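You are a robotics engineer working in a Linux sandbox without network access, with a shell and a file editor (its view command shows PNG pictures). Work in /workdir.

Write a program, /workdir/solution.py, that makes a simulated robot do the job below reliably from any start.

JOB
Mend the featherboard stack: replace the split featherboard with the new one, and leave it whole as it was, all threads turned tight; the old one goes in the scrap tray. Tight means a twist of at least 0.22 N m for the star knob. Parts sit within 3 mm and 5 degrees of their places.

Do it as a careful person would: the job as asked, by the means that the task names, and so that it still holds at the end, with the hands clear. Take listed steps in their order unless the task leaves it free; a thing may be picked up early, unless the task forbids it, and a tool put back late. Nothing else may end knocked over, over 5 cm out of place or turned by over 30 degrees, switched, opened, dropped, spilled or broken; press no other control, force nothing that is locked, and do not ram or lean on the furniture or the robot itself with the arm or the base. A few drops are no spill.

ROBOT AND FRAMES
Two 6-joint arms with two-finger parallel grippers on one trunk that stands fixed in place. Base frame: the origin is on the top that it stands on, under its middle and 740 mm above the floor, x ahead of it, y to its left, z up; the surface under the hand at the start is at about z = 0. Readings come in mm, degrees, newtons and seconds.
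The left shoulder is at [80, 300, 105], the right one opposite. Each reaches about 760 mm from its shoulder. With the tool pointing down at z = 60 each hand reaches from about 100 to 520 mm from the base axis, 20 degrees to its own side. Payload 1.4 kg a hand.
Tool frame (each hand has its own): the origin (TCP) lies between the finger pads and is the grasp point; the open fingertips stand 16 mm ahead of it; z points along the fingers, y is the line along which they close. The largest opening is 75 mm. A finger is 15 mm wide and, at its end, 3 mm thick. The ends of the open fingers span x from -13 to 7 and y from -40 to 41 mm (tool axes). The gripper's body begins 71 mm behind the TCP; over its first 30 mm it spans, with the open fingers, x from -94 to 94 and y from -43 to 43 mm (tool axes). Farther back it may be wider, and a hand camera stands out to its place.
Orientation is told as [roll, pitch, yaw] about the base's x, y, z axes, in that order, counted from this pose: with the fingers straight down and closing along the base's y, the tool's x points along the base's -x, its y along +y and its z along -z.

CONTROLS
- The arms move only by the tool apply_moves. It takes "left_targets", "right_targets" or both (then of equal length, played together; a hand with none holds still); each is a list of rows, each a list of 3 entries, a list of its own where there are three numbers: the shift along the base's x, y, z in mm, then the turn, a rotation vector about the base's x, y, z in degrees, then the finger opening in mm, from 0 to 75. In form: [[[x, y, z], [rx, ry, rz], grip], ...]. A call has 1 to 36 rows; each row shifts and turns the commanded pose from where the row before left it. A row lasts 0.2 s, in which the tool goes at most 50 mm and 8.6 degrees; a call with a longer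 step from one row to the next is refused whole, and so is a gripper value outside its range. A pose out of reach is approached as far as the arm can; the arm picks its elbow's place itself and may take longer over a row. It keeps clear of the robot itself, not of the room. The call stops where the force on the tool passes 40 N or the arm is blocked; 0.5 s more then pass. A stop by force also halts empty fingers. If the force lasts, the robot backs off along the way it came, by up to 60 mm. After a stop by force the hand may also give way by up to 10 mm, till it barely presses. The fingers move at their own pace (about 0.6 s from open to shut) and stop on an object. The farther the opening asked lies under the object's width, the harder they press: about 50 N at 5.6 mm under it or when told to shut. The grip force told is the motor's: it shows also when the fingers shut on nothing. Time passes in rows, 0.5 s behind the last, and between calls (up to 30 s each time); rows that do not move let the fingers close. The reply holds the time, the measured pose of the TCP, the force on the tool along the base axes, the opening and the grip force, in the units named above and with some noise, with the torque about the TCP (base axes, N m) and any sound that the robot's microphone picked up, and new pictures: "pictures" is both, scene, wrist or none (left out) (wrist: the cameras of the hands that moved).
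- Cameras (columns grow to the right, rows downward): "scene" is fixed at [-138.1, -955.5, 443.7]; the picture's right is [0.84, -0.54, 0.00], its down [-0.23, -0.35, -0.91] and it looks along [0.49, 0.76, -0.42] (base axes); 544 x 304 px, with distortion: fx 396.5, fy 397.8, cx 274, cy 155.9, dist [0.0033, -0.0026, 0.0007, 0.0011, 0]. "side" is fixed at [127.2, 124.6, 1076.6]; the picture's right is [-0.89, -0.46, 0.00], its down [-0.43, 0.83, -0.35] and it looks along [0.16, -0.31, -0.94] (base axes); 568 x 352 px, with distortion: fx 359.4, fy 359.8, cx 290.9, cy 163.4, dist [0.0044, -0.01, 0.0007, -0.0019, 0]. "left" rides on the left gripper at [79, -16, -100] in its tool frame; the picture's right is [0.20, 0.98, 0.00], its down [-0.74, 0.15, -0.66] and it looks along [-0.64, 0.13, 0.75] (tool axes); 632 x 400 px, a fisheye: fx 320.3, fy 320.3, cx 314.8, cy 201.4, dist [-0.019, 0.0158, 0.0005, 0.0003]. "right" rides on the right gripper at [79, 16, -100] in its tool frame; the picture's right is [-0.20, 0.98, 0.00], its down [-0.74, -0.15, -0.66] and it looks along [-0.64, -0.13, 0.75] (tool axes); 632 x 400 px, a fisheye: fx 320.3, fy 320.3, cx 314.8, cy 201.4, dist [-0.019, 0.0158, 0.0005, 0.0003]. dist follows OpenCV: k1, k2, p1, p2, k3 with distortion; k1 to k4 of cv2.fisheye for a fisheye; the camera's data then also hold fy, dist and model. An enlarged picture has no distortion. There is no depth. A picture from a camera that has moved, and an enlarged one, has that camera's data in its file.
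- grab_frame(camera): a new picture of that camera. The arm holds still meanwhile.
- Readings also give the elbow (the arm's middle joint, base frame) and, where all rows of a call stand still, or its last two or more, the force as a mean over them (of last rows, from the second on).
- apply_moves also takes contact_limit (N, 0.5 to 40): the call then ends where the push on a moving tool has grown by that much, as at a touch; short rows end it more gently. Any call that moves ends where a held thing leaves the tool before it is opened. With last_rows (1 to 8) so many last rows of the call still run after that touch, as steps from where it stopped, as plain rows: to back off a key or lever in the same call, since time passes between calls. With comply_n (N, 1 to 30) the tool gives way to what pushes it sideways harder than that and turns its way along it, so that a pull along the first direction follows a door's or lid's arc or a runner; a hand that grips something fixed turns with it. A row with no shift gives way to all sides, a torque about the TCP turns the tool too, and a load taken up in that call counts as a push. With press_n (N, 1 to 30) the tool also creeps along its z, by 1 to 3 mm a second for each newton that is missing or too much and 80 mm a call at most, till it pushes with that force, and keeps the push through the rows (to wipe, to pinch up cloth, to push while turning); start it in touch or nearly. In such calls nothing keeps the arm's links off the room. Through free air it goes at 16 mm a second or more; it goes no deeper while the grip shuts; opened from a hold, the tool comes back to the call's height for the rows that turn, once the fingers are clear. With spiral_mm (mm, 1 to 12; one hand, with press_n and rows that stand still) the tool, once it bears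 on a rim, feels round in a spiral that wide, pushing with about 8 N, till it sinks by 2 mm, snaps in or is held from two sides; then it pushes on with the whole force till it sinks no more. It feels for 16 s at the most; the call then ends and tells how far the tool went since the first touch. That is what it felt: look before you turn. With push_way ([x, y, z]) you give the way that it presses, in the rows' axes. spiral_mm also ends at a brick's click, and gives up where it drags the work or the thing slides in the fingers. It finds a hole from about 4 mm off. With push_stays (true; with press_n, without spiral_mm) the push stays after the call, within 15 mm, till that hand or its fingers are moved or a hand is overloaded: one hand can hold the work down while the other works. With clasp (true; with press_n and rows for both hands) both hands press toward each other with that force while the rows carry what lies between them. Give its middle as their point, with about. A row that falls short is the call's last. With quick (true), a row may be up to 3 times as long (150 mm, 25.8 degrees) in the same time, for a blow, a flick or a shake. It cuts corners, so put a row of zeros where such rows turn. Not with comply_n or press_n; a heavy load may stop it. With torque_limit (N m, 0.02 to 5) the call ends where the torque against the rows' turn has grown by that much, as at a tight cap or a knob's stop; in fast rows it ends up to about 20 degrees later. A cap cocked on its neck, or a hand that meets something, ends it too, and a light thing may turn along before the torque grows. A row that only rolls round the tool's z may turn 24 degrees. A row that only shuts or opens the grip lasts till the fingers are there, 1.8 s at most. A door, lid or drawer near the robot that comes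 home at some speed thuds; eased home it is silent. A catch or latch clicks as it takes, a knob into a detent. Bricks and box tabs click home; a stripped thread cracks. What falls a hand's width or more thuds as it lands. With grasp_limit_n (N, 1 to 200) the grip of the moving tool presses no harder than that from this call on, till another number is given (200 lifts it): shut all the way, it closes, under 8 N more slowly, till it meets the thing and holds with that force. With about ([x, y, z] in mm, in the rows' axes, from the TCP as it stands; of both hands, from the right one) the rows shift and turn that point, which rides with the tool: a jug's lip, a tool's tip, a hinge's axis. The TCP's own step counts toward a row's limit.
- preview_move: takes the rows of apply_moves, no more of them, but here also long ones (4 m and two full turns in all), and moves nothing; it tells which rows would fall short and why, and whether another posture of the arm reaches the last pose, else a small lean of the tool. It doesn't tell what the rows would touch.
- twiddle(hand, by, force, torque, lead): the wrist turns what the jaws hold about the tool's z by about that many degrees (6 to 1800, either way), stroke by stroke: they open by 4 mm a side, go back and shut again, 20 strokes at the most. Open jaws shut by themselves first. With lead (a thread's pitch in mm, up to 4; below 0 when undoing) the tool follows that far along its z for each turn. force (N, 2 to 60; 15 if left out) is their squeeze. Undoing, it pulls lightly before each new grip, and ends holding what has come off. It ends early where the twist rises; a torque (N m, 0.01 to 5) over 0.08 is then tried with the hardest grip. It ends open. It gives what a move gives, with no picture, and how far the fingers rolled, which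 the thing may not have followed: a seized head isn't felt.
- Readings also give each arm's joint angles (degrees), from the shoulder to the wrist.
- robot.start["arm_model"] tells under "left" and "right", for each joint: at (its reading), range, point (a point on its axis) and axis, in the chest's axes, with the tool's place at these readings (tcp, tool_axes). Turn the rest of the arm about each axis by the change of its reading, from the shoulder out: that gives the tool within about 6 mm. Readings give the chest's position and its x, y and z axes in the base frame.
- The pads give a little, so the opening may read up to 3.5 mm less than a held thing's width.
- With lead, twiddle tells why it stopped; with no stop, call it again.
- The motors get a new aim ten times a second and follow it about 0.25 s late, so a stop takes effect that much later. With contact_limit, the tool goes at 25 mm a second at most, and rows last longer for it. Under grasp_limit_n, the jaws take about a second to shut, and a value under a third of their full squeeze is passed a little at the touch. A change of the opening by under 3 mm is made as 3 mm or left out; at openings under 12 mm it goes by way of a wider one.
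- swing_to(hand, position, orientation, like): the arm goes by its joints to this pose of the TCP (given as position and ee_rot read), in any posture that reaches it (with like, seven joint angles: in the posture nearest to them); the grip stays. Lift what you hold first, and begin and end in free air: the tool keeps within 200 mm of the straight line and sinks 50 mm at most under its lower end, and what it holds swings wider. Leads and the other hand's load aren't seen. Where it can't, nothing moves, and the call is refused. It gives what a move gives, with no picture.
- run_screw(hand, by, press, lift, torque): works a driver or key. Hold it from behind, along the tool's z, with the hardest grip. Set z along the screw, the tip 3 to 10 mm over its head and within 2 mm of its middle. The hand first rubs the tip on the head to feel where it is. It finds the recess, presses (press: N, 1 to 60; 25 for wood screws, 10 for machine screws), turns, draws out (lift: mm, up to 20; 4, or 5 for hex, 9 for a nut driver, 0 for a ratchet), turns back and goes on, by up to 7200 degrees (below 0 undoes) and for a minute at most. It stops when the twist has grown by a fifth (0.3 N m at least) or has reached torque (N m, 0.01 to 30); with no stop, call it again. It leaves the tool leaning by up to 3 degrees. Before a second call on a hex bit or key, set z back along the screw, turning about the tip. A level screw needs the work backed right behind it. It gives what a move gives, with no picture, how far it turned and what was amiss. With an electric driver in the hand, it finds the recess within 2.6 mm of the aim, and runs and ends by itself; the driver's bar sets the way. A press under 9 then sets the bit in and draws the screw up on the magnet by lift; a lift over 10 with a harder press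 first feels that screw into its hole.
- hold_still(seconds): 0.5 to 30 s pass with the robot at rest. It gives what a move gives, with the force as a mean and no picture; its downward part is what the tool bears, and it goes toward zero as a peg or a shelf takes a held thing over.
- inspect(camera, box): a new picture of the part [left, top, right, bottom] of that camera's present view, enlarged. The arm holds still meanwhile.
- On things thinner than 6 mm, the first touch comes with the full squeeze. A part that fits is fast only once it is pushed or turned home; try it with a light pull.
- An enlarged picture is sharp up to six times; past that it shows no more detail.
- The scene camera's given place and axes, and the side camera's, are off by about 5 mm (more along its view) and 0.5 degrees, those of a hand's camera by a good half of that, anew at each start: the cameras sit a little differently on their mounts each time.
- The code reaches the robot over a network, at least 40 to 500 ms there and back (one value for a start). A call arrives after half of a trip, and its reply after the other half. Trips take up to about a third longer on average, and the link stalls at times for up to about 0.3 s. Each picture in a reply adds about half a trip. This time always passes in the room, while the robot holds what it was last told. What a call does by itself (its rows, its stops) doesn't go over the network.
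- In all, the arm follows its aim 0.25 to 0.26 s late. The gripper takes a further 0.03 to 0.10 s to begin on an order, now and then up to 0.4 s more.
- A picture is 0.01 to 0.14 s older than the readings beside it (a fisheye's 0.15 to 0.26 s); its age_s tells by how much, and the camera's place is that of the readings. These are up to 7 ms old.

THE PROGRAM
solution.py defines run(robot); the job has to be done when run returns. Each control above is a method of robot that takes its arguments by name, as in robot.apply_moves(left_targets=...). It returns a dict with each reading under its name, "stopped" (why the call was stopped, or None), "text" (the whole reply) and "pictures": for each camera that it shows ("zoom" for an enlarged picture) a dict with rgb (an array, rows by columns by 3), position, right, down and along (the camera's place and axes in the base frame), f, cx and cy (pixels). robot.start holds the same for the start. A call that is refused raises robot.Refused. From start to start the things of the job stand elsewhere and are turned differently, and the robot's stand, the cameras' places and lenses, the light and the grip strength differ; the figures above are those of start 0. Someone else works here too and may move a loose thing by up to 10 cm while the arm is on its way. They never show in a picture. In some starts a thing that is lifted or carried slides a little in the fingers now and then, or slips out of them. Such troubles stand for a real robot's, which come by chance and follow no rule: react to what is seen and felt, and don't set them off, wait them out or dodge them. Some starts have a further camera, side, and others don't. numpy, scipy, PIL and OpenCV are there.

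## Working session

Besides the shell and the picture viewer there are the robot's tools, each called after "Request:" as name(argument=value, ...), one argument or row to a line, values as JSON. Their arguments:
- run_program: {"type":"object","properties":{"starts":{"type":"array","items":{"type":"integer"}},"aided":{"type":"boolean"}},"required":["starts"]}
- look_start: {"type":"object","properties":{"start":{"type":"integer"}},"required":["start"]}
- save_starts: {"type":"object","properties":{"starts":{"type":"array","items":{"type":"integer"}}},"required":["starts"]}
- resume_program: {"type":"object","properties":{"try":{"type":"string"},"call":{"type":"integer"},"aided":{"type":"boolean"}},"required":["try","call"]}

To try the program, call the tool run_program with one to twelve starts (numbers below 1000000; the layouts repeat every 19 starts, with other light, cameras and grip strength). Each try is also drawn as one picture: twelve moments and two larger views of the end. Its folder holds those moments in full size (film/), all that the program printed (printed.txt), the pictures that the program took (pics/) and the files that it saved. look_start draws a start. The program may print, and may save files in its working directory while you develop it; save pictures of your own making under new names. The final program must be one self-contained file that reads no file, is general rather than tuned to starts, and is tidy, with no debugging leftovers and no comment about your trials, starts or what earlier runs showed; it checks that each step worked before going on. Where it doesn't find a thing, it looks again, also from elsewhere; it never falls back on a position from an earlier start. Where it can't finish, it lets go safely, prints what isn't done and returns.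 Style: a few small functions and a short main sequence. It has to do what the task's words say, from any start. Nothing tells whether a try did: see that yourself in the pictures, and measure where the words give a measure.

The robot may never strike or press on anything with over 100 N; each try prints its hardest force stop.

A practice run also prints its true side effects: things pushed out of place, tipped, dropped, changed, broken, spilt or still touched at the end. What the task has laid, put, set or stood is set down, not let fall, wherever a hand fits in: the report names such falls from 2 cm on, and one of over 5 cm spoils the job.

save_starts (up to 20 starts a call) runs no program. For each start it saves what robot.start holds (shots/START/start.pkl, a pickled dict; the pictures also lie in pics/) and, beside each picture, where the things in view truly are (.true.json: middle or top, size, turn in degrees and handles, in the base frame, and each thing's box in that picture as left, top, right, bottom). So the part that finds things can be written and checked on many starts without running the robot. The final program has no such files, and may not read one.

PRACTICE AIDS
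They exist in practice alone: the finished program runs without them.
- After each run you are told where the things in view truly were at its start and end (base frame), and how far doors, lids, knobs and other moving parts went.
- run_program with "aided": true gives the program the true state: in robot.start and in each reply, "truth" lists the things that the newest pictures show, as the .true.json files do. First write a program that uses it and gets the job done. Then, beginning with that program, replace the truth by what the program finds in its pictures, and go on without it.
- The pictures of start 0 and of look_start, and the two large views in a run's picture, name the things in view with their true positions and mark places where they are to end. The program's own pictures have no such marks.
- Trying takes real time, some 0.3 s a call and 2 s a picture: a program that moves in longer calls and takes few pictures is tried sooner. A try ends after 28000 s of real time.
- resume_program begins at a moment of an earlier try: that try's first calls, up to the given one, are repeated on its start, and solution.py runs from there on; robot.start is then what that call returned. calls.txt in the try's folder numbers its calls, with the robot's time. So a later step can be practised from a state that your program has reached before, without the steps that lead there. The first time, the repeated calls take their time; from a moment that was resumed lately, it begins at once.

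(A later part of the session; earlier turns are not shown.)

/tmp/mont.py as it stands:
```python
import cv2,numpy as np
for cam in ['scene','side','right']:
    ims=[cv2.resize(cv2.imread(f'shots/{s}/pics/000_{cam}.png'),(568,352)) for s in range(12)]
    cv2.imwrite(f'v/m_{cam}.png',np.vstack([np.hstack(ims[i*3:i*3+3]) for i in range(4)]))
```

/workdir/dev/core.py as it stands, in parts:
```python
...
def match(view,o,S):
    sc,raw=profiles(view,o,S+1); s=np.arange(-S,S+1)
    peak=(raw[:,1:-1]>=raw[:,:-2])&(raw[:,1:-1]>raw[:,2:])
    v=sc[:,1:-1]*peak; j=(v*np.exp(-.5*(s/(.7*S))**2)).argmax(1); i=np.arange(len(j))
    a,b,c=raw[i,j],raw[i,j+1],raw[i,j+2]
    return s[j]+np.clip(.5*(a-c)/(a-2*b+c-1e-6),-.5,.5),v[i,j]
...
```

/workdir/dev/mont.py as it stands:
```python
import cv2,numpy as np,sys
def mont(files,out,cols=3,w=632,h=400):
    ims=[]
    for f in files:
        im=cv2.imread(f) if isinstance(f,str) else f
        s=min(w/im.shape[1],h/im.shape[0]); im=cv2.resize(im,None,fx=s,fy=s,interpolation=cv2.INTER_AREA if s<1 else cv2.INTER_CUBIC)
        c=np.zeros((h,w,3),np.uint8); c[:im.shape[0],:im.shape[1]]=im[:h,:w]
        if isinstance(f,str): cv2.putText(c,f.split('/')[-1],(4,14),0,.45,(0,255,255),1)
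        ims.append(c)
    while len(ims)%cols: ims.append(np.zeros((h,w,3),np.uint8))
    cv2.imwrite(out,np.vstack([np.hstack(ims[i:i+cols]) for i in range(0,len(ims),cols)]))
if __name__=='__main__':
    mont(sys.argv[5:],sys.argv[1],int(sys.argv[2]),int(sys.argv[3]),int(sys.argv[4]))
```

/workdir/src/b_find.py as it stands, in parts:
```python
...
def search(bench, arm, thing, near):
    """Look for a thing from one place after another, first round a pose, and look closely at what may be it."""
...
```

```bash
cd /workdir; cat src/c_job.py
```

```text
# ---------------------------------------------------------------- handling

SLIDING = np.array([1, 1, 2, 1.5, 1, 0.7])  # the slack of a part anywhere on the studs


def expect(bench, arm, thing):
    bench.look(arm)
    if not thing.seen():
        raise Trouble(f'the {thing.name} is not where it should be')


def holds(arm):
    return arm.grip == 0 and arm.width > 3


def expect_grip(arm, part):
    if not -7 < arm.width - part.width < 4:
        raise Trouble(f'the jaws missed the {part.name}')


def hold(arm, part, grasps):
    """Note the part as held in the nearest of these grasps; the jaws have centred it and squared it up."""
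    T, spins = inv(arm.pose()) @ part.T, isinstance(part, Knob)
    ideal = min((inv(grasp.T) for grasp in grasps), key=lambda ideal: norm(gap(T, ideal)[3:]))
    part.T = nudge(gap(T, ideal) * (1, 0, 1, 0, 1, spins), ideal[:3, 3]) @ ideal
    part.slack, part.holder = HELD + (0, 0, 0, 0, 0, 4 * spins), arm


def watch(bench, arm, part):
    """Look with a part in the hand, and find it anew between the fingers if it has slid."""
    if not holds(arm):
        raise Trouble(f'the {part.name} slipped out')
    before, slack = part.T, part.slack
    view = bench.look(arm)
    if not part.seen() or norm(gap(part.T, before)[:3]) > 1.5:
        turns = [(0, 0, 0), (0, 8, 0), (0, -8, 0)] + [(0, 0, 20), (0, 0, -20)] * isinstance(part, Knob)
        identify(bench, arm, view, part, [(nudge(np.r_[0, 0, 0, a], carry(before, part.heart)) @ before, ASKEW) for a in turns])
        part.slack = slack


def let_go(arm, part, T, slack):
    """Ease off, open the jaws and draw back from the part."""
    here = arm.pose()
    part.lay(T, slack)
    arm.play(arm.rows([here], 6) + arm.rest() + arm.rest(part.width + 16))
    arm.go(backed(here, 35), speed=12)


def lift(bench, arm, part):
    """Raise the gripped part straight up till it is clear of all round it; square it first if it is cocked on the studs."""
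    start, square = arm.pose(), at_height(part.seat, part.place()[2, 3])
    if np.abs(gap(part.place(), square)[[0, 1, 5]]).max() < 4 and 3 < tilt_of(part.place()) < 15:
        start = square @ inv(part.T)
    top = at_height(start, max(start[2, 3], *aloft(bench, arm, [start])))
    arm.play(arm.rows([start, top], 8) + arm.rest())
    if top[2, 3] - arm.pose()[2, 3] > 14 and holds(arm):
        let_go(arm, part, part.place(), ASKEW)
        raise Trouble(f'the {part.name} is caught on something')
    watch(bench, arm, part)


def pick(bench, arm, part, grasp):
    """Close in on the part step by step, looking each time; then take it and lift it."""
    part.width = grasp.width
    arm.rest(grasp.opening)
    travel(bench, arm, backed(part.T @ grasp.T, 42))
    for distance in (24, 8):
        expect(bench, arm, part)
        arm.settle(backed(part.T @ grasp.T, distance), 1.0, 4)
    expect(bench, arm, part)
    arm.play(arm.rows([part.T @ grasp.T], 4) + arm.rest() + arm.rest(0))
    expect_grip(arm, part)
    hold(arm, part, [grasp])
    lift(bench, arm, part)


def set_down(bench, arm, part, T):
    """Lower the held part toward a pose till it bears, let go of it and see how it lies."""
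    watch(bench, arm, part)
    arm.go(raised(T, 16) @ inv(part.T), speed=10)
    arm.play(arm.rows([raised(T, -5) @ inv(part.T)], 4) + arm.rest())
    if not holds(arm):
        raise Trouble(f'the {part.name} slipped out')
    let_go(arm, part, pose(gap(part.place(), T)[:3] * (1, 1, 0)) @ T, LYING)
    bench.look(arm)
    if not part.seen():
        locate(bench, part, part.T)


def park(bench, arm, part, near=None):
    """Put the held part down on a free spot, as nearly upright as the grasp allows."""
    for stage, rest in enumerate(part.stages):
        if suits(rest, inv(part.T), min(part.width + 16, OPEN), -3):
            T = free_place(bench, arm, part, inv(part.T), stage, part.home if near is None else near)
            if T is not None:
                travel(bench, arm, raised(T, 25) @ inv(part.T))
                return set_down(bench, arm, part, T)
    raise Trouble(f'there is no room on the table for the {part.name}')


def scrap(bench, arm, part):
    """Lay the held part in the middle of the tray."""
    def middle():
        ways = [bench.tray.T @ pose((0, 0, TRAY_FLOOR), yaw) @ pose((-part.middle[0], 0, 0)) for yaw in (0, 180)]
        return max(ways, key=lambda T: min(reach(arm, T @ inv(part.T)), 12) - abs(wrap(yaw_of(T) - yaw_of(part.place()))) / 90)

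    travel(bench, arm, raised(middle(), 38) @ inv(part.T))
    bench.look(arm, None)
    if not bench.tray.seen():
        find(bench, bench.tray, bench.tray.T)
    travel(bench, arm, raised(middle(), 38) @ inv(part.T))
    set_down(bench, arm, part, middle())


def slip_over(bench, arm, part, goal):
    """Bring the held part's holes over the tips of the studs, trying round about where it bears on them."""
    travel(bench, arm, at_height(goal, STUD_TOP + 10) @ inv(part.T))
    watch(bench, arm, part)
    for k, offset in enumerate(np.r_[circle(0, 2), circle(1.5, 6), circle(0, 1), circle(3, 10)]):
        over = pose(offset) @ at_height(goal, STUD_TOP)
        arm.go(raised(over, 5) @ inv(part.T), speed=8)
        if k % 2 == 0:
            watch(bench, arm, part)
        arm.settle(raised(over, 3) @ inv(part.T), 0.7, 4)
        arm.push(raised(over, -8) @ inv(part.T), speed=3)
        if not holds(arm):
            raise Trouble(f'the {part.name} slipped out')
        if part.place()[2, 3] < STUD_TOP - 3.5:
            return
    raise Trouble(f'the {part.name} does not go over the studs')


def on_studs(bench, arm, view, part, heights, rolls=(0,)):
    """Tell whether the picture shows the part on the studs at about one of these heights; note if it is on its seat."""
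    turns, slack = ([(0, 0, a) for a in (0, 20, -20)], THREADED) if isinstance(part, Knob) else ([(a, 0, 0) for a in rolls], SLIDING)
    if not identify(bench, arm, view, part, [(at_height(part.seat, z) @ pose(axes=turn(a)), slack) for z in heights for a in turns]):
        return False
    if slack is SLIDING:
        holes = carry(inv(part.seat) @ part.T, [(0, y, 0) for y in STUDS]) - [(0, y, 0) for y in STUDS]
        part.lay(*((part.seat, SEATED) if np.abs(holes).max() < 2.4 else (part.T, LYING)))
    return True


def stack(bench, arm, part):
    """Lead the held part down the studs, stir it past their shoulders and press it on its seat."""
    slip_over(bench, arm, part, part.seat)
    shoulders = at_height(part.seat, SHOULDER - 6) @ inv(part.T)
    stirred = [pose(offset) @ shoulders for offset in circle(5, 8)]
    arm.push(shoulders, *stirred, stirred[0], shoulders)
    for press in (5, 12):
        arm.push(raised(part.seat, -press) @ inv(part.T))
        if part.place()[2, 3] < part.seat[2, 3] + 2:
            break
    let_go(arm, part, part.seat, SEATED)
    if not on_studs(bench, arm, bench.look(arm), part, [part.seat[2, 3]]):
        raise Trouble(f'the {part.name} is not on its seat')


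# ---------------------------------------------------------------- the knobs

PITCH = 1.25
TIGHT = 0.55  # N m as read, which leaves a margin for the wrist's own friction


def turn_rows(arm, knob, yaw, rise=0.0, spin=8):
    """Rows that turn the jaws about the knob's stud to a yaw, counted from the arm's bearing."""
    level = knob.T[2, 3] + knob.usual[0].T[2, 3] + rise
    return arm.rows([hand_pose((*knob.seat[:2, 3], level), arm.bearing(knob.seat) + yaw)], 25, spin) + arm.rest()


def grip_knob(arm, knob, yaw):
    arm.play(turn_rows(arm, knob, yaw, spin=16), quick=True)
    arm.learn_aim()
    arm.play(turn_rows(arm, knob, yaw) + arm.rest(0))
    expect_grip(arm, knob)


def hover_over(bench, arm, knob, yaw):
    knob.width = knob.usual[0].width
    arm.rest(knob.width + 18)
    travel(bench, arm, hand_pose(knob.T[:3, 3] + (0, 0, 55), arm.bearing(knob.seat) + yaw))
    bench.look(arm)


def comes_off(arm, knob, yaw):
    """Pull lightly at the gripped knob; if it rises, note it as held."""
    level = arm.pose()[2, 3]
    arm.play(turn_rows(arm, knob, yaw, 11))
    if arm.pose()[2, 3] < level + 5.5:
        return False
    knob.T = raised(knob.T, arm.pose()[2, 3] - level)
    hold(arm, knob, knob.usual)
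    return True


def unscrew(bench, arm, knob):
    """Undo a knob by half turns till a light pull lifts it."""
    hover_over(bench, arm, knob, -90)
    for _ in range(30):
        grip_knob(arm, knob, -90)
        knob.T = at_height(knob.T, min(knob.T[2, 3] + PITCH / 2, STUD_TOP - 6))
        arm.play(turn_rows(arm, knob, 90, spin=16), quick=True)
        if comes_off(arm, knob, 90):
            return lift(bench, arm, knob)
        arm.play(turn_rows(arm, knob, 90) + arm.rest(knob.width + 18))
    raise Trouble('a star knob does not come off')


def tighten(arm, knob):
    """Turn the gripped knob on in small steps, as far as the wrist can; tell whether it has come tight."""
    yaw = wrap(hand_angles(arm.pose())[0] - arm.bearing(knob.seat))
    while arm.twist < TIGHT and yaw > -86:
        yaw -= 4
        arm.play(turn_rows(arm, knob, yaw))
    return arm.twist >= TIGHT


def run_down(bench, arm, knob):
    """Turn the gripped knob on by half turns till it is tight, and see how far down it is."""
    for stroke in range(30):
        arm.play(turn_rows(arm, knob, 90, -4))
        arm.play(turn_rows(arm, knob, -90, -4), torque_limit=0.2)
        if tighten(arm, knob):
            break
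        if stroke == 2 and comes_off(arm, knob, -90):
            raise Trouble('a star knob has not taken its thread')
        knob.T = at_height(knob.T, np.clip(knob.T[2, 3] - PITCH / 2, knob.seat[2, 3], STUD_TOP - 7))
        arm.play(turn_rows(arm, knob, -90) + arm.rest(knob.width + 18))
        grip_knob(arm, knob, 90)
    else:
        raise Trouble('a star knob does not come tight')
    let_go(arm, knob, knob.T, THREADED)
    if not on_studs(bench, arm, bench.look(arm), knob, [knob.seat[2, 3]]) or knob.T[2, 3] > knob.seat[2, 3] + 4:
        raise Trouble('a star knob is not down on its seat')
    knob.slack = SEATED


def screw_on(bench, arm, knob):
    """Set the held knob on its stud and run it down."""
    goal = knob.seat @ pose(yaw=arm.bearing(knob.seat) + 90 - hand_angles(inv(knob.T))[0])
    slip_over(bench, arm, knob, goal)
    knob.lay(at_height(goal, arm.pose()[2, 3] - knob.usual[0].T[2, 3]), THREADED)
    run_down(bench, arm, knob)


def retighten(bench, arm, knob):
    hover_over(bench, arm, knob, 90)
    grip_knob(arm, knob, 90)
    run_down(bench, arm, knob)


# ---------------------------------------------------------------- parts that lie badly

def regrasp(bench, arm, part):
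    """Take the part in any way that there is, and put it down more upright or more in the open."""
    for stage, rest in enumerate(part.stages):
        grasp = best_grasp(bench, arm, part, [g for g in part.all_grasps() if suits(rest, g.T, g.opening)])
        if grasp and free_place(bench, arm, part, grasp.T, stage, part.T) is not None:
            near = part.T
            pick(bench, arm, part, grasp)
            park(bench, arm, part, near)
            return True
    return False


def drag(bench, arm, part):
    """Press the shut fingertips on the part and draw it into the open; this topples one that stands on edge."""
    top = pose(carry(part.T, part.heart) + 200 * UPRIGHT, axes=DOWN)
    top = top @ pose(cast([(solid, inv(top) @ part.T) for solid in part.solids], UPRIGHT[None])[0] * UPRIGHT)
    hands = [backed(hand_pose(top[:3, 3], yaw, pitch), TIP + 2) for yaw in range(0, 360, 30) for pitch in (0, 25, -25)]
    touch = best_grasp(bench, arm, part, [Grasp(inv(part.T) @ H, 0, 0, 0) for H in hands])
    if touch is None:
        raise Trouble(f'the {part.name} is out of reach')

    def worth(step):
        points = carry(part.T, part.points)
        blocked = sum((ground.above(points + share * step) < -1).mean() for ground in grounds for share in (0.3, 1))
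        off_reach = abs(norm((top[:3, 3] + step)[:2] - arm.foot()) - 270)
        return abs(step @ part.T[:3, 2]) / 40 - 2 * blocked - off_reach / 150 + RANDOM.normal(0, 0.1)

    grounds = [Relief(bodies(bench.standing(part)), margin) for margin in (0, 15)]
    arm.rest(0)
    travel(bench, arm, raised(part.T @ touch.T, 25))
    expect(bench, arm, part)
    H = raised(part.T @ touch.T, -8)
    step = pose(max(circle(35, 12), key=worth))
    arm.play(arm.rows([H, step @ H, step @ raised(H, 40)], 5) + arm.rest(30))
    locate(bench, part, step @ part.T)


def hand_over(bench, part):
    """Have the other arm bring the part nearer."""
    helper, near = bench.helper, part.T
    call_helper(bench)
    if not search(bench, helper, part, near):
        raise Trouble(f'the {helper.side} arm does not see the {part.name}')
    if not regrasp(bench, helper, part):
        drag(bench, helper, part)
    retire(bench, helper)
    find(bench, part, part.T)


def take(bench, part):
    """Get the part into the working hand in a usual grasp: off its thread, or from however it lies."""
    arm = bench.worker
    if part.slack is THREADED:
        return unscrew(bench, arm, part)
    for _ in range(5):
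        grasp = tilt_of(part.T) < 15 and best_grasp(bench, arm, part, part.usual)
        if grasp:
            return pick(bench, arm, part, grasp)
        if norm(part.T[:2, 3] - arm.foot()) > 400 and carry(inv(arm.base), part.T[:3, 3])[1] > -60:
            hand_over(bench, part)
        elif not regrasp(bench, arm, part):
            drag(bench, arm, part)
    raise Trouble(f'the {part.name} cannot be taken up')


def locate(bench, part, near):
    """Find a part that may have gone astray, and then any other that was seen to be off its place."""
    arm = bench.worker
    part.lay(None, LYING)
    if bench.helper.awake:
        retire(bench, bench.helper)
    if apart(near, part.seat) < 40:
        travel(bench, arm, hand_pose((*part.seat[:2, 3], 125), arm.bearing(part.seat) + 70))
        on_studs(bench, arm, bench.look(arm), part, np.arange(part.seat[2, 3], STUD_TOP + 4, 7), (0, 6, -6))
    if part.T is None:
        find(bench, part, near)
    for thing in bench.standing(part):
        if thing.missed and (thing.slack is LYING or thing.slack is ASKEW):
            find(bench, thing, thing.T)


def back_off(arm):
    """Open the jaws a little and draw the hand out of whatever it has got into."""
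    here = arm.pose()
    arm.play(arm.rows([here]) + arm.rest(max(arm.width + 10, 30)))
    if here[2, 3] < 120:
        arm.play(arm.rows([backed(here, 25)], 8) + arm.rest())
        arm.go(at_height(arm.pose(), max(arm.pose()[2, 3], 110)), speed=12)


def recover(bench, part, near):
    """After a mishap, put down what is still held, or else get the hands clear and find out where the part is."""
    arm = part.holder
    if arm and holds(arm):
        lift(bench, arm, part)
        return park(bench, arm, part)
    part.lay(None, LYING)
    for arm in bench.arms():
        back_off(arm)
    locate(bench, part, near)


# ---------------------------------------------------------------- the job

def aside(bench, part):
    clear = Relief(bodies(bench.standing(part)), 16).above(carry(part.T, part.points)).min() > -1
    return part.slack is LYING and part.bottom() < 4 and clear


def scrapped(bench, part):
    return (np.abs(carry(inv(bench.tray.T) @ part.T, part.corners)) < (60, 98, 25)).all()


def seated(bench, part):
    return part.slack is SEATED


def move(bench, part, deliver, done):
    """Take a part and deliver it, starting over from where it is after each mishap."""
    near, lost = part.home, part.T is None
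    for _ in range(12):
        try:
            if lost:
                recover(bench, part, near)
            if not done(bench, part):
                near = part.T
                take(bench, part)
                deliver(bench, bench.worker, part)
            if done(bench, part):
                return
            lost = False
        except Trouble as trouble:
            print(f'Trying again: {trouble}.')
            near, lost = near if part.T is None else part.place(), True
    raise Trouble(f'the {part.name} could not be put in its place')


def take_apart(bench, parts):
    """Undo the knobs and lay them and these parts on the table, from the top down."""
    for knob in bench.knobs:
        knob.slack = THREADED
    for part in bench.knobs + parts[::-1]:
        move(bench, part, park, aside)
        checkpoint(bench, part.name)


def build_up(bench, parts):
    """Stack these parts and tighten both knobs; tell whether the stack is as low as it was."""
    for part in parts:
        move(bench, part, stack, seated)
        checkpoint(bench, part.name)
    for knob in bench.knobs:
        move(bench, knob, screw_on, seated)
        checkpoint(bench, 'knob')
    retighten(bench, bench.worker, bench.knobs[0])
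    return all(knob.T[2, 3] < knob.seat[2, 3] + 1.3 for knob in bench.knobs)


def mend(bench):
    upper = [bench.spacer, bench.red, bench.bar]
    survey(bench)
    plan_parking(bench, upper + bench.knobs[::-1])
    checkpoint(bench, 'survey')
    take_apart(bench, upper)
    move(bench, bench.split, scrap, scrapped)
    checkpoint(bench, 'apart')
    if not build_up(bench, [bench.new] + upper):
        take_apart(bench, upper)
        if not build_up(bench, upper):
            raise Trouble('the knobs are tight, but stand higher than before')


def clear_hands(bench):
    """Set down whatever is still held, right where it is, and move the hands away."""
    for arm in bench.arms():
        for part in bench.held(arm):
            drop = Relief(bodies(bench.standing())).above(carry(part.place(), part.points)).min()
            arm.play(arm.rows([raised(arm.pose(), -drop - 3)], 4) + arm.rest())
            part.lay(part.place(), ASKEW)
        with suppress(Trouble):
            back_off(arm)
            retire(bench, arm)


def run(robot):
    bench = Bench(robot)
    try:
        mend(bench)
        print('The stack is mended and the split featherboard is in the scrap tray.')
    except Trouble as trouble:
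        print(f'Not done: {trouble}.')
        for part in bench.parts:
            if part.T is None or not (scrapped if part is bench.split and bench.tray.T is not None else seated)(bench, part):
                print(f'The {part.name} is not in its place.')
    clear_hands(bench)
```

```bash
cd /workdir; cat src/z_dbg.py src/y_drop.py; cat dev/f1.py dev/rp.py dev/lg.py
```

```text
# ======== development hooks
import pickle, os, sys, traceback, time as _time
_N = [0]
_LOG = []
_OUT = open('dbg.txt', 'w')
_SPY = [None]
def _p(*a):
    print(*a, file=_OUT, flush=True)
def _draw(arm, view, things, screens):
    e = Edges(view, arm.camera(), things, screens)
    im = np.ascontiguousarray(view.image[..., ::-1]).astype(np.uint8)
    if len(e.P):
        r, v = e.offsets(3)
        for i, u in enumerate(e.pixel):
            c = (255, 128, 0) if e.crease[i] else (0, 255, 0) if v[i] > .35 and abs(r[i]) < 1.6 else (255, 0, 255) if v[i] > .35 else (0, 255, 255)
            cv2.circle(im, tuple(np.int32(u * 16)), 11, c, -1, cv2.LINE_AA, 4)
    return im
_SHORT = {'station': 'st', 'scrap tray': 'tray', 'split featherboard': 'old', 'new featherboard': 'new', 'red featherboard': 'red', 'clamp bar': 'bar', 'star knob': 'knob', 'spacer': 'sp'}
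def _v(x):
    return '(' + ' '.join(f'{a:.1f}' for a in x) + ')'
import warnings; warnings.filterwarnings('ignore', message='Gimbal')
def _six(T):
    return _v(np.r_[T[:3, 3], Rotation.from_matrix(T[:3, :3]).as_euler('xyz', degrees=True)])
def _state(bench, arm):
    return dict(error=arm.error.copy(), doubt=arm.doubt.copy(), mount=arm.mount.copy(), base=arm.base.copy(), joints=arm.joints.copy(), width=arm.width, side=arm.side,
                things=[(None if t.T is None else t.T.copy(), t.slack, t.holder and t.holder.side) for t in bench.things])
_look = Bench.look
def _blook(self, arm, box=CLOSE_UP):
    before = arm.pose(); things = self.standing() + self.held(arm); Ts = [t.T for t in things]; pre = _state(self, arm)
    view = _look(self, arm, box)
    _N[0] += 1
    _p(f'  look {_N[0]} c{_SPY[0].n}', arm.side[0], _v(np.r_[arm.pose()[:3, 3], hand_angles(arm.pose())]), 'moved', _v(gap(arm.pose(), before)[:3]),
       ' '.join(f'[{"*" if t.holder else ""}{_SHORT[t.name]} {t.match:.2f}/{t.edges}' + (' ' + _v(gap(t.T, T)[[0, 1, 2, 5]]) if np.abs(gap(t.T, T)).max() > 1 else '') + ']' for t, T in zip(things, Ts) if t.edges >= 15))
    cv2.imwrite(f'look{_N[0]:03d}.jpg', _draw(arm, view, things, [arm.hand()]), [cv2.IMWRITE_JPEG_QUALITY, 85])
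    _LOG.append(('fit', dict(n=_N[0], pic=view.call, pre=pre, post=_state(self, arm))))
    return view
Bench.look = _blook
_identify = identify
def identify(bench, arm, view, thing, poses, *a, **k):
    before = thing.T
    r = _identify(bench, arm, view, thing, poses, *a, **k)
    _p('  identify', thing.name, len(poses), r, f'{thing.match:.2f}/{thing.edges}', _six(thing.place()) if thing.T is not None else None, _v(gap(thing.T, before)) if before is not None and thing.T is not None else '', 'ASKEW' * (thing.slack is ASKEW), '' if r else 'TRUE ' + _truth(thing))
    if r: cv2.imwrite(f'look{_N[0]:03d}i.jpg', _draw(arm, view, [thing], bench.screens(arm, thing)), [cv2.IMWRITE_JPEG_QUALITY, 85])
    return r
def _trace(name):
    f = globals().get(name)
    if f is None: return
    def g(*a, **k):
        parts = [x for x in a if isinstance(x, Thing)]
        _p(f'> {name}', *[t.name + ' ' + (_six(t.place()) if t.T is not None else '') for t in parts], f'c{_SPY[0].n} t{_SPY[0].t}')
        try:
            r = f(*a, **k)
        except Trouble as e:
            _p(f'! {name}: {e}'); raise
        if name in ('slip_over', 'locate', 'find', 'set_down', 'regrasp'): _p(f'< {name}', *[_six(t.place()) + ' mid ' + _v(t.centre()) + f' tilt {tilt_of(t.place()):.0f} TRUE ' + _truth(t) for t in parts if t.T is not None], f'c{_SPY[0].n}')
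        return r
    globals()[name] = g
for _n in 'survey find locate pick park scrap stack slip_over unscrew screw_on retighten on_studs recover call_helper set_down regrasp drag hand_over take_apart clear_hands'.split(): _trace(_n)
_tighten = tighten
def tighten(arm, knob):
    r = _tighten(arm, knob)
    if r or arm.twist > .15: _p('  tighten', r, arm.twist, f'z {knob.T[2, 3]:.1f}', f'c{_SPY[0].n}')
    return r
_vinit = View.__init__
def _vi(self, picture):
    _vinit(self, picture); self.call = picture.get('call')
View.__init__ = _vi
class _Spy:
    def __init__(self, robot):
        self._r = robot; self.start = robot.start; self.Refused = robot.Refused; self.n = 0; self.t = 0; self.truth = {}
    def __getattr__(self, name):
        def call(**kw):
            r = getattr(self._r, name)(**kw); self.n += 1; self.t = r.get('time', self.t)
            for p in r.get('pictures', {}).values(): p['call'] = self.n
            _LOG.append((name, kw, r))
            if r.get('stopped') and 'torque grew' not in r['stopped']: _p(f'  call {self.n} {name} STOPPED:', r['stopped'])
            for line in r.get('text', '').split('\n'):
                if 'sound' in line or 'hear' in line or 'short' in line: _p(f'  call {self.n}', line)
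            return r
        return call
_run = run
def run(robot):
    np.set_printoptions(suppress=True, linewidth=220)
    _LOG.append(('start', {}, robot.start)); pickle.dump(robot.start, open('start.pkl', 'wb'))
    _SPY[0] = _Spy(robot)
    try:
        _run(_SPY[0])
    except Trouble as e:
        print('TROUBLE', e); _p(traceback.format_exc())
    finally:
        pickle.dump(_LOG, open('log.pkl', 'wb'))
_SLACKS = ['FIXED', 'SEATED', 'THREADED', 'LYING', 'ASKEW']
def checkpoint(bench, tag):
    spy = _SPY[0]
    state = dict(arms={a.side: {k: v for k, v in a.__dict__.items() if k not in ('robot', 'reply', 'lens')} for a in (bench.worker, bench.helper)}, homes=[p.home for p in bench.parts],
                 things=[(t.T, next((n for n in _SLACKS if globals()[n] is t.slack), t.slack), t.holder and t.holder.side) for t in bench.things])
    pickle.dump(state, open(f'state{spy.n}.pkl', 'wb')); _p('CHECKPOINT', tag, spy.n)
def restore(robot, run, n):
    state = pickle.load(open(f'/workdir/runs/{run}/state{n}.pkl', 'rb'))
    first = pickle.load(open(f'/workdir/runs/{run}/start.pkl', 'rb'))
    now = robot.start; robot.start = first
    pickle.dump(first, open('start.pkl', 'wb'))
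    bench = Bench(robot); arms = {a.side: a for a in (bench.worker, bench.helper)}
    for a in arms.values(): a.__dict__.update(state['arms'][a.side])
    for t, (T, slack, side) in zip(bench.things, state['things']): t.T, t.slack, t.holder = T, globals()[slack] if isinstance(slack, str) else slack, side and arms[side]
    for p, h in zip(bench.parts, state['homes']): p.home = h
    return bench
_NAMES = {'spacer': 'spacer block'}
def _truth(thing):
    """the true pose of the nearest thing of that name in the newest picture, in the station's frame"""
    out = []
    for e in _LOG[::-1]:
        if len(e) == 3 and e[2].get('truth'):
            y0 = next((t['centre'][1] for t in _LOG[0][2].get('truth', []) if t['name'] == 'spacer block' and 'centre' in t), 0)
            out = [f"({t['centre'][0] - 350:.0f} {t['centre'][1] - y0:.0f} {t['centre'][2]:.0f} yaw {wrap(t.get('yaw', 0) + 90):.0f} tilt {t.get('tilt', 0)})" for t in e[2]['truth'] if t['name'] == _NAMES.get(thing.name, thing.name) and 'centre' in t]
            break
    return ' '.join(out)


# ======== forced drops (practice only)
_DROP = dict(bench=None, budget=None, count={}, rng=None, P=0.6, MAX=2, SEED=0, ONLY=None, RANGE=(25, 250))
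_binit = Bench.__init__
def _bi(self, robot):
    _binit(self, robot); _DROP['bench'] = self
    _DROP['rng'] = np.random.default_rng([_DROP['SEED'], int(abs(sum(robot.start['right_position']) * 1000 + sum(robot.start['left_position']) * 10))])
Bench.__init__ = _bi
_hold = hold
def hold(arm, part, grasps):
    _hold(arm, part, grasps)
    rng = _DROP['rng']; key = _DROP.get('move')
    _DROP['budget'] = None
    if rng.random() < _DROP['P'] and _DROP['count'].get(key, 0) < _DROP['MAX'] and (_DROP['ONLY'] is None or part.name in _DROP['ONLY']):
        _DROP['budget'] = rng.uniform(*_DROP['RANGE'])
_move = move
def move(bench, part, deliver, done):
    _DROP['move'] = _DROP.get('move', 0) + 1
    _move(bench, part, deliver, done)
_getattr = _Spy.__getattr__
def _ga(self, name):
    call = _getattr(self, name)
    if name != 'apply_moves': return call
    def moves(**kw):
        side = 'right' if 'right_targets' in kw else 'left'
        bench = _DROP['bench']; arm = bench.worker if side == 'right' else bench.helper
        rows = kw[side + '_targets']
        if _DROP['budget'] is None or not bench.held(arm) or not holds(arm):
            return call(**kw)
        way = np.cumsum([norm(r[0]) for r in rows])
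        if way[-1] < _DROP['budget']:
            _DROP['budget'] -= way[-1]
            return call(**kw)
        k = min(int(np.argmax(way >= _DROP['budget'])), 32)
        _DROP['budget'] = None; _DROP['count'][_DROP.get('move')] = _DROP['count'].get(_DROP.get('move'), 0) + 1
        w = float(min(arm.width + 9, 75)); still = [[0, 0, 0], [0, 0, 0]]
        call(**{side + '_targets': rows[:k] + [[r[0], r[1], w] for r in rows[k:k + 2]] + [still + [w]] * 2})
        r = dict(call(**{side + '_targets': [still + [0.0]]}))
        _p('  FORCED DROP', bench.held(arm)[0].name, f'c{self.n}', 'width', r[side + '_width'])
        r['stopped'] = 'forced drop'
        return r
    return moves
_Spy.__getattr__ = _ga
"""finder on logged full-frame looks: f1.py run:look:partindex ..."""
import sys,time; sys.path.insert(0,'/workdir/dev')
from rp import *
from mont import mont
m=load()
np.set_printoptions(suppress=True,precision=1)
def six(T): return np.r_[T[:3,3],m.Rotation.from_matrix(T[:3,:3]).as_euler('xyz',degrees=True)]
ims=[]
want={}
for a in sys.argv[1:]:
    r,n,k=a.split(':'); want.setdefault(r,{}).setdefault(int(n),[]).append(int(k))
for run in want:
  for bench,e,view in looks(m,run):
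    for k in want[run].get(e['n'],[]):
        arm=put(m,bench,e['post']); th=bench.things[k]; old=th.T; th.T=None; th.holder=None
        t=time.time(); cl=m.Clues(view,arm,th,bench.screens(arm,th)); t1=time.time()
        tries=m.guesses(bench,arm,view,th); t2=time.time()
        ok=m.identify(bench,arm,view,th,tries); t3=time.time()
        print(run,e['n'],th.name,len(tries),ok,f'{th.match:.2f}/{th.edges}',six(th.T) if ok else '', 'ASKEW' if th.slack is m.ASKEW else '', 'was',None if old is None else six(old),f'{t1-t:.1f} {t2-t1:.1f} {t3-t2:.1f}')
        im=draw(m,arm,view,[th],bench.screens(arm,th)) if ok else np.ascontiguousarray(view.image[...,::-1]).astype(np.uint8)
        f=cv2.cvtColor(cv2.resize(np.uint8(np.clip(127+127*cl.fill+(0 if cl.grain is None else 127*np.abs(cl.grain)),0,255)).reshape(cl.shape),im.shape[1::-1]),cv2.COLOR_GRAY2BGR)
        for T,sl in tries[:3]:
            px=view.project(m.carry(m.inv(arm.camera())@T,th.corners)); cv2.polylines(f,[cv2.convexHull(np.int32(px))],True,(0,0,255) if sl is m.ASKEW else (0,255,0),1)
        ims+=[im,f]
mont(ims,'v/a.png',4,395,250)
"""offline replay helpers"""
import pickle, sys, numpy as np, cv2, copy
def load(*extra, subs=()):
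    src = ''.join(open('/workdir/src/' + f).read() for f in ('a_core.py', 'b_find.py', 'c_job.py') + extra)
    for a, b in subs:
        assert a in src, a
        src = src.replace(a, b)
    import types
    m = types.ModuleType('m'); exec(compile(src, 'm', 'exec'), m.__dict__); return m
class Fake:
    def __init__(s, start): s.start = start
def looks(m, run):
    log = pickle.load(open(f'/workdir/runs/{run}/log.pkl', 'rb'))
    start = pickle.load(open(f'/workdir/runs/{run}/start.pkl', 'rb'))
    pics = {}
    for e in log:
        if len(e) == 3 and e[0] != 'start':
            for p in e[2].get('pictures', {}).values(): pics[p['call']] = p
    bench = m.Bench(Fake(start))
    for e in log:
        if e[0] == 'fit':
            yield bench, e[1], m.View(pics[e[1]['pic']])
def put(m, bench, st):
    arms = {a.side: a for a in (bench.worker, bench.helper)}
    arm = arms[st['side']]
    for k in ('error', 'doubt', 'mount', 'base', 'joints'): setattr(arm, k, st[k].copy())
    arm.width = st['width']
    for t, (T, slack, side) in zip(bench.things, st['things']):
        t.T, t.slack, t.holder = None if T is None else T.copy(), slack, side and arms[side]
    return arm
def draw(m, arm, view, things, screens):
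    e = m.Edges(view, arm.camera(), things, screens)
    im = np.ascontiguousarray(view.image[..., ::-1]).astype(np.uint8)
    if len(e.P):
        r, v = e.offsets(3)
        for i, u in enumerate(e.pixel):
            c = (255, 128, 0) if e.crease[i] else (0, 255, 0) if v[i] > .35 and abs(r[i]) < 1.6 else (255, 0, 255) if v[i] > .35 else (0, 255, 255)
            cv2.circle(im, tuple(np.int32(u * 16)), 11, c, -1, cv2.LINE_AA, 4)
    return im
"""lg.py run from to [l] : condensed log"""
import sys,re
run,a,b=sys.argv[1],int(sys.argv[2]),int(sys.argv[3]); mode=sys.argv[4] if len(sys.argv)>4 else ''
c=0; look=0; nf=0
for l in open(f'/workdir/runs/{run}/dbg.txt'):
    l=l.rstrip()
    m=re.search(r' c(\d+)',l)
    if m: c=int(m.group(1))
    m=re.match(r'  look (\d+)',l)
    if m: look=int(m.group(1))
    if not a<=c<=b: continue
    if l.startswith('  look') and 'l' not in mode: continue
    if l.startswith('  identify') and 'i' not in mode:
        nf+=' False ' in l; continue
    if re.match(r'> (locate|find|recover|on_studs|slip_over|set_down)|< (locate|regrasp|slip_over)|! (regrasp|park|stack|screw_on|scrap|recover)|CHECK',l) and 'a' not in mode and not ('< locate' in l and last.startswith('> on_studs')):
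        last=l; continue
    last=l
    l=l.replace('star knob','knob').replace(' featherboard','').replace('the right arm stopped short: ','').replace('clamp ','')
    if l.startswith('<'): l=re.sub(r'\([^)]*\) mid','mid',l,count=1) if 'p' not in mode else l
    if l.startswith('  look'): l=re.sub(r' moved \([^)]*\)','',l)
    l=re.sub(r'-?\d+\.\d(?!\d)',lambda m:str(int(round(float(m.group())))),l); l=re.sub(r' t\d+','',l)
    print(l[:200]+(f' L{look}' if not l.startswith('  look') else '')+(f' ({nf} fails)' if nf else '')); nf=0
```

```bash
cd /workdir; ls runs | awk -F_ '{print $1}' | sort | uniq -c | tr '\n' ' '; echo; cat dev/p1.py; cat dev/tr.py; sed -n 1,40p runs/026_start36/dbg.txt | cut -c1-220
```

```text
      1 002       3 003       1 004       1 005       1 006       1 007       1 008       3 009       1 010       1 011       1 012       1 013       1 014      12 015       8 016       2 017       4 018       4 019       1 020       8 021       1 022       1 023       4 024       8 025       8 026       1 027       1 028 
"""offline planning test on the true layouts"""
import sys,time,json,glob; sys.path.insert(0,'/workdir/dev')
from rp import *
from mont import mont
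m=load()
np.set_printoptions(suppress=True,precision=0)
def setup(s):
    start=pickle.load(open(f'/workdir/shots/{s}/start.pkl','rb'))
    d=json.load(open(f'/workdir/shots/{s}/pics/000_scene.true.json')); d={t['name']:t for t in (d if isinstance(d,list) else d['things'])}
    b=m.Bench(Fake(start)); y0=d['clamp bar']['centre'][1]
    b.worker.base=b.helper.base=m.pose((-350,-y0,0))
    n=d['new featherboard']; b.new.lay(b.worker.base@m.pose((*n['centre'][:2],0),n['yaw']+90)@m.pose((-9,0,0)),m.LYING)
    b.tray.lay(m.pose((-5,-290,0)),m.LYING)
    return b
def plan(b,extra=()):
    im=np.full((800,450,3),255,np.uint8)
    def px(p): return np.int32(np.c_[p[:,0]+320,400-p[:,1]])
    for t in b.standing():
        for c in m.bodies([t]): cv2.fillConvexPoly(im,cv2.convexHull(px(c)),m.COLOURS[t.colour][::-1])
    for t,T in extra:
        for s in t.solids: cv2.polylines(im,[cv2.convexHull(px(m.carry(T,s.corners)))],True,m.COLOURS[t.colour][::-1],2)
    cv2.circle(im,tuple(px(b.worker.foot()[None])[0]),40,(0,0,0),1)
    return im
if __name__=='__main__':
    ims=[]
    for s in map(int,sys.argv[1:]):
        b=setup(s); t=time.time()
        ps=[b.spacer,b.red,b.bar]+b.knobs[::-1]
        m.plan_parking(b,ps); t1=time.time()
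        g=m.best_grasp(b,b.worker,b.new,b.new.usual); t2=time.time()
        g2=None if g else m.best_grasp(b,b.worker,b.new,[g for g in b.new.all_grasps() if m.suits(b.new.stages[0],g.T,g.opening)])
        print(s,b.new.T[:2,3],round(m.yaw_of(b.new.T)),'r',round(m.norm(b.new.T[:2,3]-b.worker.foot())),'usual' if g else ('tilt %.0f'%m.lean(b.new.T@g2.T) if g2 else None),[np.r_[p.home[:2,3],m.yaw_of(p.home)] for p in ps],f'{t1-t:.1f} {t2-t1:.1f} {time.time()-t2:.1f}')
        ims.append(plan(b,[(p,p.home) for p in ps]))
    mont(ims,'v/a.png',7,225,400)
import pickle,sys,numpy as np
run=sys.argv[1]; a,b=int(sys.argv[2]),int(sys.argv[3]); names=sys.argv[4:]
log = pickle.load(open(f'/workdir/runs/{run}/log.pkl', 'rb'))
calls=[e for e in log if e[0] not in('fit','start')]
last={}
for n in range(a,min(b,len(calls))+1):
    r=calls[n-1][2]
    if not r.get('pictures'): continue
    for t in r.get('truth',[]):
        if any(k in t['name'] for k in names):
            print(n,{k:v for k,v in t.items() if k not in('box','boxes')})
> survey c0 t0
  look 1 c7 r (4.4 -44.6 124.1 -59.4 0.5 -0.0) moved (4.2 1.0 0.1) [st 0.85/281] [red 0.98/56] [bar 1.00/36] [knob 0.89/91] [knob 0.84/19 (0.0 0.0 -0.0 1.1)]
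  look 2 c8 r (4.2 -44.6 123.8 -59.4 0.5 -0.0) moved (-0.3 -0.0 -0.4) [st 0.82/324] [red 0.97/63] [bar 0.97/37] [knob 0.83/84] [knob 0.91/22]
  look 3 c10 r (2.2 44.3 123.7 59.6 0.4 0.3) moved (0.6 -1.4 0.1) [st 0.93/427] [red 1.00/41] [bar 0.54/37] [knob 0.81/58 (-0.0 -0.1 -0.4 -1.3)] [knob 0.87/92 (0.1 -0.1 -1.5 -0.6)]
  look 4 c11 r (2.4 44.2 123.6 59.5 0.5 0.2) moved (0.2 -0.1 -0.1) [st 0.89/334] [sp 0.97/30] [red 0.92/79] [bar 0.93/41] [knob 0.66/41 (-0.0 -0.0 -0.3 -1.3)] [knob 0.79/85]
> find scrap tray  c11 t17.6
  look 5 c13 r (-12.5 -223.1 143.4 72.8 0.0 -0.2) moved (-1.1 1.7 0.2) [st 0.83/354] [old 0.92/39] [sp 0.76/21] [red 0.96/46] [bar 0.50/22] [knob 1.00/32 (0.0 0.0 0.6 2.2)]
  identify scrap tray 2 False 0.00/0 None   TRUE (-5 -290 16 yaw 0 tilt 0)
  look 6 c15 r (-46.8 -255.6 144.8 29.2 -0.0 0.0) moved (0.2 1.0 0.0) [st 0.84/112] [old 0.79/19] [sp 0.89/18] [red 0.95/40] [bar 0.81/27] [knob 0.90/50 (0.0 -0.0 -0.3 -1.5)] [knob 0.89/45]
  identify scrap tray 3 True 0.80/92 (-5.0 -290.0 0.0 0.0 0.0 179.0)   
< find (-5.0 -290.0 0.0 0.0 0.0 179.0) mid (-5.0 -290.0 15.6) tilt 0 TRUE (-5 -290 16 yaw 0 tilt 0) c15
> find new featherboard  c15 t27.8
  look 7 c17 r (-43.7 166.5 139.1 42.7 -0.2 0.0) moved (0.4 1.4 -0.1) [st 0.86/396] [old 0.83/52] [sp 0.97/39] [red 0.98/97] [bar 0.99/69] [knob 0.83/58 (-0.0 -0.0 0.4 1.4)] [knob 0.75/85 (-0.0 -0.0 1.7 1.9)]
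  identify new featherboard 13 True 0.95/189 (-80.2 298.3 0.0 0.0 0.0 77.5)   
  look 8 c19 r (-97.4 269.1 99.7 25.5 0.0 0.2) moved (-0.5 0.6 -0.7) [st 0.86/256] [old 0.75/91] [sp 0.97/39] [red 0.95/55] [bar 0.96/24] [knob 0.94/36]
  identify new featherboard 11 True 0.90/177 (-80.5 298.4 0.0 0.0 0.0 78.3)   
< find (-80.5 298.4 0.0 0.0 0.0 78.3) mid (-78.8 307.3 7.0) tilt 0 TRUE (-76 307 7 yaw 78 tilt 0) c19
CHECKPOINT survey 19
> take_apart c19 t41.1
> unscrew star knob (0.0 -40.1 59.5 0.0 0.0 0.3) c19 t41.1
  look 9 c21 r (-1.2 -42.0 116.7 -87.6 -0.1 0.2) moved (0.3 -1.6 1.7) [st 0.86/242] [tray 0.86/37 (-0.2 -0.1 0.0 1.3)] [red 0.91/55] [bar 1.00/38] [knob 0.88/83] [knob 0.72/25 (-0.0 0.1 -1.4 -0.9)]
  look 10 c87 r (-0.4 -40.6 108.6 91.5 -0.3 1.3) moved (-0.6 -0.8 -0.6) [st 0.86/381] [old 0.94/16] [red 0.77/64] [bar 0.90/71] [knob 0.85/75] [*knob 0.61/64 (-0.6 -0.1 0.0 6.6)]
> park star knob (-0.9 -40.7 84.2 -0.1 1.3 -6.9) c87 t196.2
  FORCED DROP star knob c89 width 0.0
! park: the right arm stopped short: forced drop
> recover star knob (-157.9 69.9 42.5 0.2 0.2 -0.3) c89 t201.6
> locate star knob  c92 t206.0
> find star knob  c92 t206.0
  look 11 c94 r (-157.9 72.0 141.6 114.8 0.0 -0.3) moved (-0.1 0.8 0.2) [st 0.93/225] [old 0.95/21] [new 0.95/99 (3.7 2.0 0.0 0.0)] [sp 0.94/17] [red 0.97/33] [bar 0.89/18] [knob 0.82/85]
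  identify star knob 15 True 0.89/76 (-120.5 44.0 -0.0 -0.1 -0.1 -62.2)  ASKEW 
  look 12 c96 r (-121.9 44.3 100.9 100.9 0.2 0.2) moved (-0.7 0.3 0.9) [st 0.94/198] [old 1.00/41] [new 1.00/18 (-1.3 1.5 0.0 -1.2)] [sp 0.92/37] [red 0.99/78] [bar 0.97/76] [knob 0.87/79]
  identify star knob 16 True 0.96/81 (-120.8 42.5 0.6 2.1 -2.3 -122.3)  ASKEW 
< find (-120.8 42.5 0.6 -3.0 -0.7 -2.2) mid (-120.9 43.3 14.0) tilt 3 TRUE (0 40 73 yaw 0 tilt 0) (-121 44 13 yaw 178 tilt 0) c96
< locate (-120.8 42.5 0.6 -3.0 -0.7 -2.2) mid (-120.9 43.3 14.0) tilt 3 TRUE (0 40 73 yaw 0 tilt 0) (-121 44 13 yaw 178 tilt 0) c96
> pick star knob (-120.8 42.5 0.6 -3.0 -0.7 -2.2) c96 t213.8
  look 13 c98 r (-118.9 47.3 69.1 117.3 2.9 0.6) moved (0.7 -0.3 0.2) [st 0.75/28] [old 1.00/18] [knob 0.79/86 (-0.1 0.7 0.7 0.6)]
  look 14 c101 r (-121.4 43.9 50.5 118.8 0.7 0.6) moved (-0.0 0.0 0.0) [knob 0.76/84]
  look 15 c104 r (-120.0 43.7 34.5 118.2 0.4 0.4) moved (-0.0 -0.0 0.0) [knob 0.75/80]
  look 16 c107 r (-121.4 43.3 65.2 117.9 0.4 0.9) moved (0.4 0.2 0.2) [*knob 0.91/64]
> park star knob (-121.6 42.7 40.5 -0.7 0.7 -2.1) c107 t229.5
```

```bash
cd /workdir; cat > dev/drops.py <<'EOF'
"""table of drops: where the part was let go and how it came to lie"""
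import sys,re,glob
for d in sorted(sum((glob.glob(f'/workdir/runs/{p}*') for p in sys.argv[1:]),[])):
    try: L=open(d+'/dbg.txt').read().split('\n')
    except FileNotFoundError: continue
    for i,l in enumerate(L):
        if 'FORCED DROP' in l or ('STOPPED' in l and ('left' in l.split('STOPPED')[1] or 'slip' in l)):
            rec=next((x for x in L[i:i+8] if x.startswith('> recover')),None)
            if not rec: continue
            name=re.match(r'> recover (.*?) \(',rec); 
            if not name: continue
            pos=[float(v) for v in re.search(r'\((.*?)\)',rec).group(1).split()[:3]]
            tr=next((x for x in L[i:i+60] if 'TRUE (' in x),'')
            tr=tr.split('TRUE')[-1]; tr=re.sub(r' c\d+','',tr)
            print(d[-11:].replace('_start',':'),'F' if 'FORCED' in l else 'R',name.group(1)[:9].ljust(9),[round(p) for p in pos],tr[:75])
EOF
python3 dev/drops.py 021 023 024 025 026 | sort -k3,3 -s | awk '{$1=$1};1' | head -150
```

```text
021:21 R clamp bar [-1, -1, 82]
021:24 R clamp bar [-18, -17, 86]
021:25 R clamp bar [-84, -91, 80]
024:24 R clamp bar [-119, 110, 42]
026:31 F clamp bar [-130, 99, 41] (-130 100 4 yaw 0 tilt 0)
026:35 F clamp bar [-31, 32, 85] (0 0 56 yaw 0 tilt 0)
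026:36 F clamp bar [-87, 86, 54] (-63 62 4 yaw 17 tilt 0)
026:37 F clamp bar [-36, -84, 84] (-53 -50 12 yaw -13 tilt 90)
026:37 F clamp bar [0, 0, 54] (-109 -259 4 yaw 0 tilt 180)
026:37 F clamp bar [-66, -152, 43] (-83 -192 4 yaw 0 tilt 180)
026:37 R clamp bar [-102, -118, 42] (-96 -118 12 yaw -1 tilt 90)
026:38 F clamp bar [-42, 51, 84] (-54 66 4 yaw 12 tilt 0)
026:38 F clamp bar [0, 1, 51] (-139 167 4 yaw 0 tilt 0)
026:39 F clamp bar [-36, -27, 86] (-67 0 18 yaw 1 tilt 0)
026:40 F clamp bar [-33, 88, 84] (-48 137 4 yaw 9 tilt 0)
021:24 R new feath [-66, 133, 83]
026:31 F new feath [-78, 265, 40] (-88 294 7 yaw -88 tilt 0)
026:31 F new feath [-63, 211, 40] (-73 245 7 yaw -73 tilt 0)
026:40 F new feath [-54, 15, 86] (-64 30 11 yaw 77 tilt 3)
026:40 F new feath [6, 0, 48] (9 0 13 yaw 0 tilt 0)
021:22 R red feath [-1, 210, 26]
021:22 R red feath [-5, 174, 76]
021:25 R red feath [-26, -47, 87]
021:26 R red feath [-106, -123, 51]
026:31 F red feath [-90, -28, 63] (-56 -19 7 yaw 0 tilt 0)
026:31 F red feath [-160, -49, 16] (-148 -48 7 yaw 1 tilt 0)
026:35 F red feath [1, 0, 76] (-5 -290 16 yaw 0 tilt 0)
026:37 F red feath [0, 0, 85] (65 26 17 yaw 0 tilt 159)
026:38 F red feath [-73, -67, 72] (-39 -43 45 yaw 12 tilt 1)
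026:38 F red feath [-89, -24, 49] (-105 -18 7 yaw -24 tilt 0)
026:39 F red feath [0, 20, 85] (28 105 11 yaw 71 tilt 7)
026:39 F red feath [6, 128, 71] (21 116 10 yaw 76 tilt 6)
021:21 R spacer [-139, 209, 31]
021:21 R spacer [-128, 184, 42]
026:31 F spacer [-70, -80, 15] (-72 -79 9 yaw 0 tilt 0)
026:35 F spacer [-81, 39, 22] (-69 34 9 yaw -1 tilt 0)
026:36 F spacer [2, 1, 72] (0 0 29 yaw 1 tilt 0)
026:38 F spacer [0, 0, 62] (-48 279 13 yaw -180 tilt 0) (-59 -52 15 yaw -53 tilt 58)
026:39 F spacer [-62, 118, 87] (-51 81 9 yaw 8 tilt 0)
026:39 F spacer [-70, 140, 16] (-69 139 9 yaw 2 tilt 0)
026:40 F spacer [-18, -15, 84] (-61 -43 9 yaw 6 tilt 0)
021:26 R split fea [-1, -1, 82]
024:24 R split fea [-4, 1, 37]
025:32 R split fea [0, 0, 84]
026:31 F split fea [-9, -176, 41] (0 -137 29 yaw 1 tilt 13)
026:31 R split fea [-22, 51, 86] (64 22 7 yaw -179 tilt 0)
026:31 F split fea [-56, -181, 44] (-19 -144 24 yaw 124 tilt 18)
026:35 F split fea [-3, -44, 88] (56 5 10 yaw 8 tilt 174)
026:37 F split fea [-10, -145, 65] (-1 -118 11 yaw -1 tilt 4)
026:37 F split fea [-14, -204, 43] (-1 -117 11 yaw 11 tilt 3)
026:39 F split fea [0, 0, 76] (9 1 13 yaw 0 tilt 0)
026:39 F split fea [-7, -132, 87] (53 -111 7 yaw -6 tilt 180)
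026:39 R split fea [-159, -280, 48] (-167 -272 7 yaw -28 tilt 180)
026:40 F split fea [-8, -110, 85] (29 -63 12 yaw -17 tilt 6)
026:40 F split fea [20, -61, 66] (29 -62 12 yaw -17 tilt 6)
021:22 R star knob [-21, 149, 26]
026:27 F star knob [22, 106, 71] (-8 172 13 yaw -30 tilt 180) (-112 -180 13 yaw 149 tilt 0)
026:31 F star knob [-97, -129, 43] (0 40 73 yaw 0 tilt 0) (-76 -108 13 yaw -178 tilt 0)
026:31 F star knob [-81, -114, 44] (40 140 13 yaw -180 tilt 0) (-93 -124 13 yaw -130 tilt 0)
026:31 F star knob [-1, -41, 84] (40 140 13 yaw -180 tilt 0) (-197 -26 13 yaw 1 tilt 180)
026:35 F star knob [-43, -106, 61] (0 40 73 yaw 0 tilt 0) (-33 -89 13 yaw 167 tilt 0)
026:35 F star knob [31, 129, 24] (28 126 13 yaw 179 tilt 0) (-122 -229 13 yaw -180 tilt 0)
026:36 F star knob [-158, 70, 42] (0 40 73 yaw 0 tilt 0) (-121 44 13 yaw 178 tilt 0)
026:36 F star knob [-161, 69, 26] (0 40 73 yaw 0 tilt 0) (-154 67 13 yaw 179 tilt 0)
026:37 F star knob [-109, 190, 15] (-112 194 13 yaw -179 tilt 0) (-160 -181 13 yaw 150 tilt 0)
026:37 F star knob [-50, -85, 61] (-112 194 13 yaw -179 tilt 0) (-60 -94 13 yaw -79 tilt 0)
026:37 F star knob [-29, 78, 84] (-42 96 13 yaw -169 tilt 0) (0 -40 73 yaw -65 tilt 0)
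026:37 F star knob [0, 40, 68] (-108 191 13 yaw 0 tilt 0) (0 -40 73 yaw -65 tilt 0)
026:38 F star knob [-37, -95, 71] (0 40 73 yaw 0 tilt 0) (-104 -20 15 yaw 71 tilt 57)
026:38 F star knob [-70, -20, 47] (0 40 73 yaw 0 tilt 0) (-54 -53 19 yaw -18 tilt 90)
026:40 F star knob [-121, 159, 45] (-77 199 13 yaw 7 tilt 180) (-120 -211 13 yaw 150 tilt 0)
026:40 F star knob [-88, 134, 73] (-113 137 19 yaw 27 tilt 90) (-120 -211 13 yaw 150 tilt 0)
026:40 F star knob [-110, -194, 43] (-118 160 13 yaw 120 tilt 0) (-117 -204 13 yaw 158 tilt 0)
026:40 F star knob [-55, -120, 42] (-118 160 13 yaw 120 tilt 0) (-65 -133 13 yaw -106 tilt 0)
```

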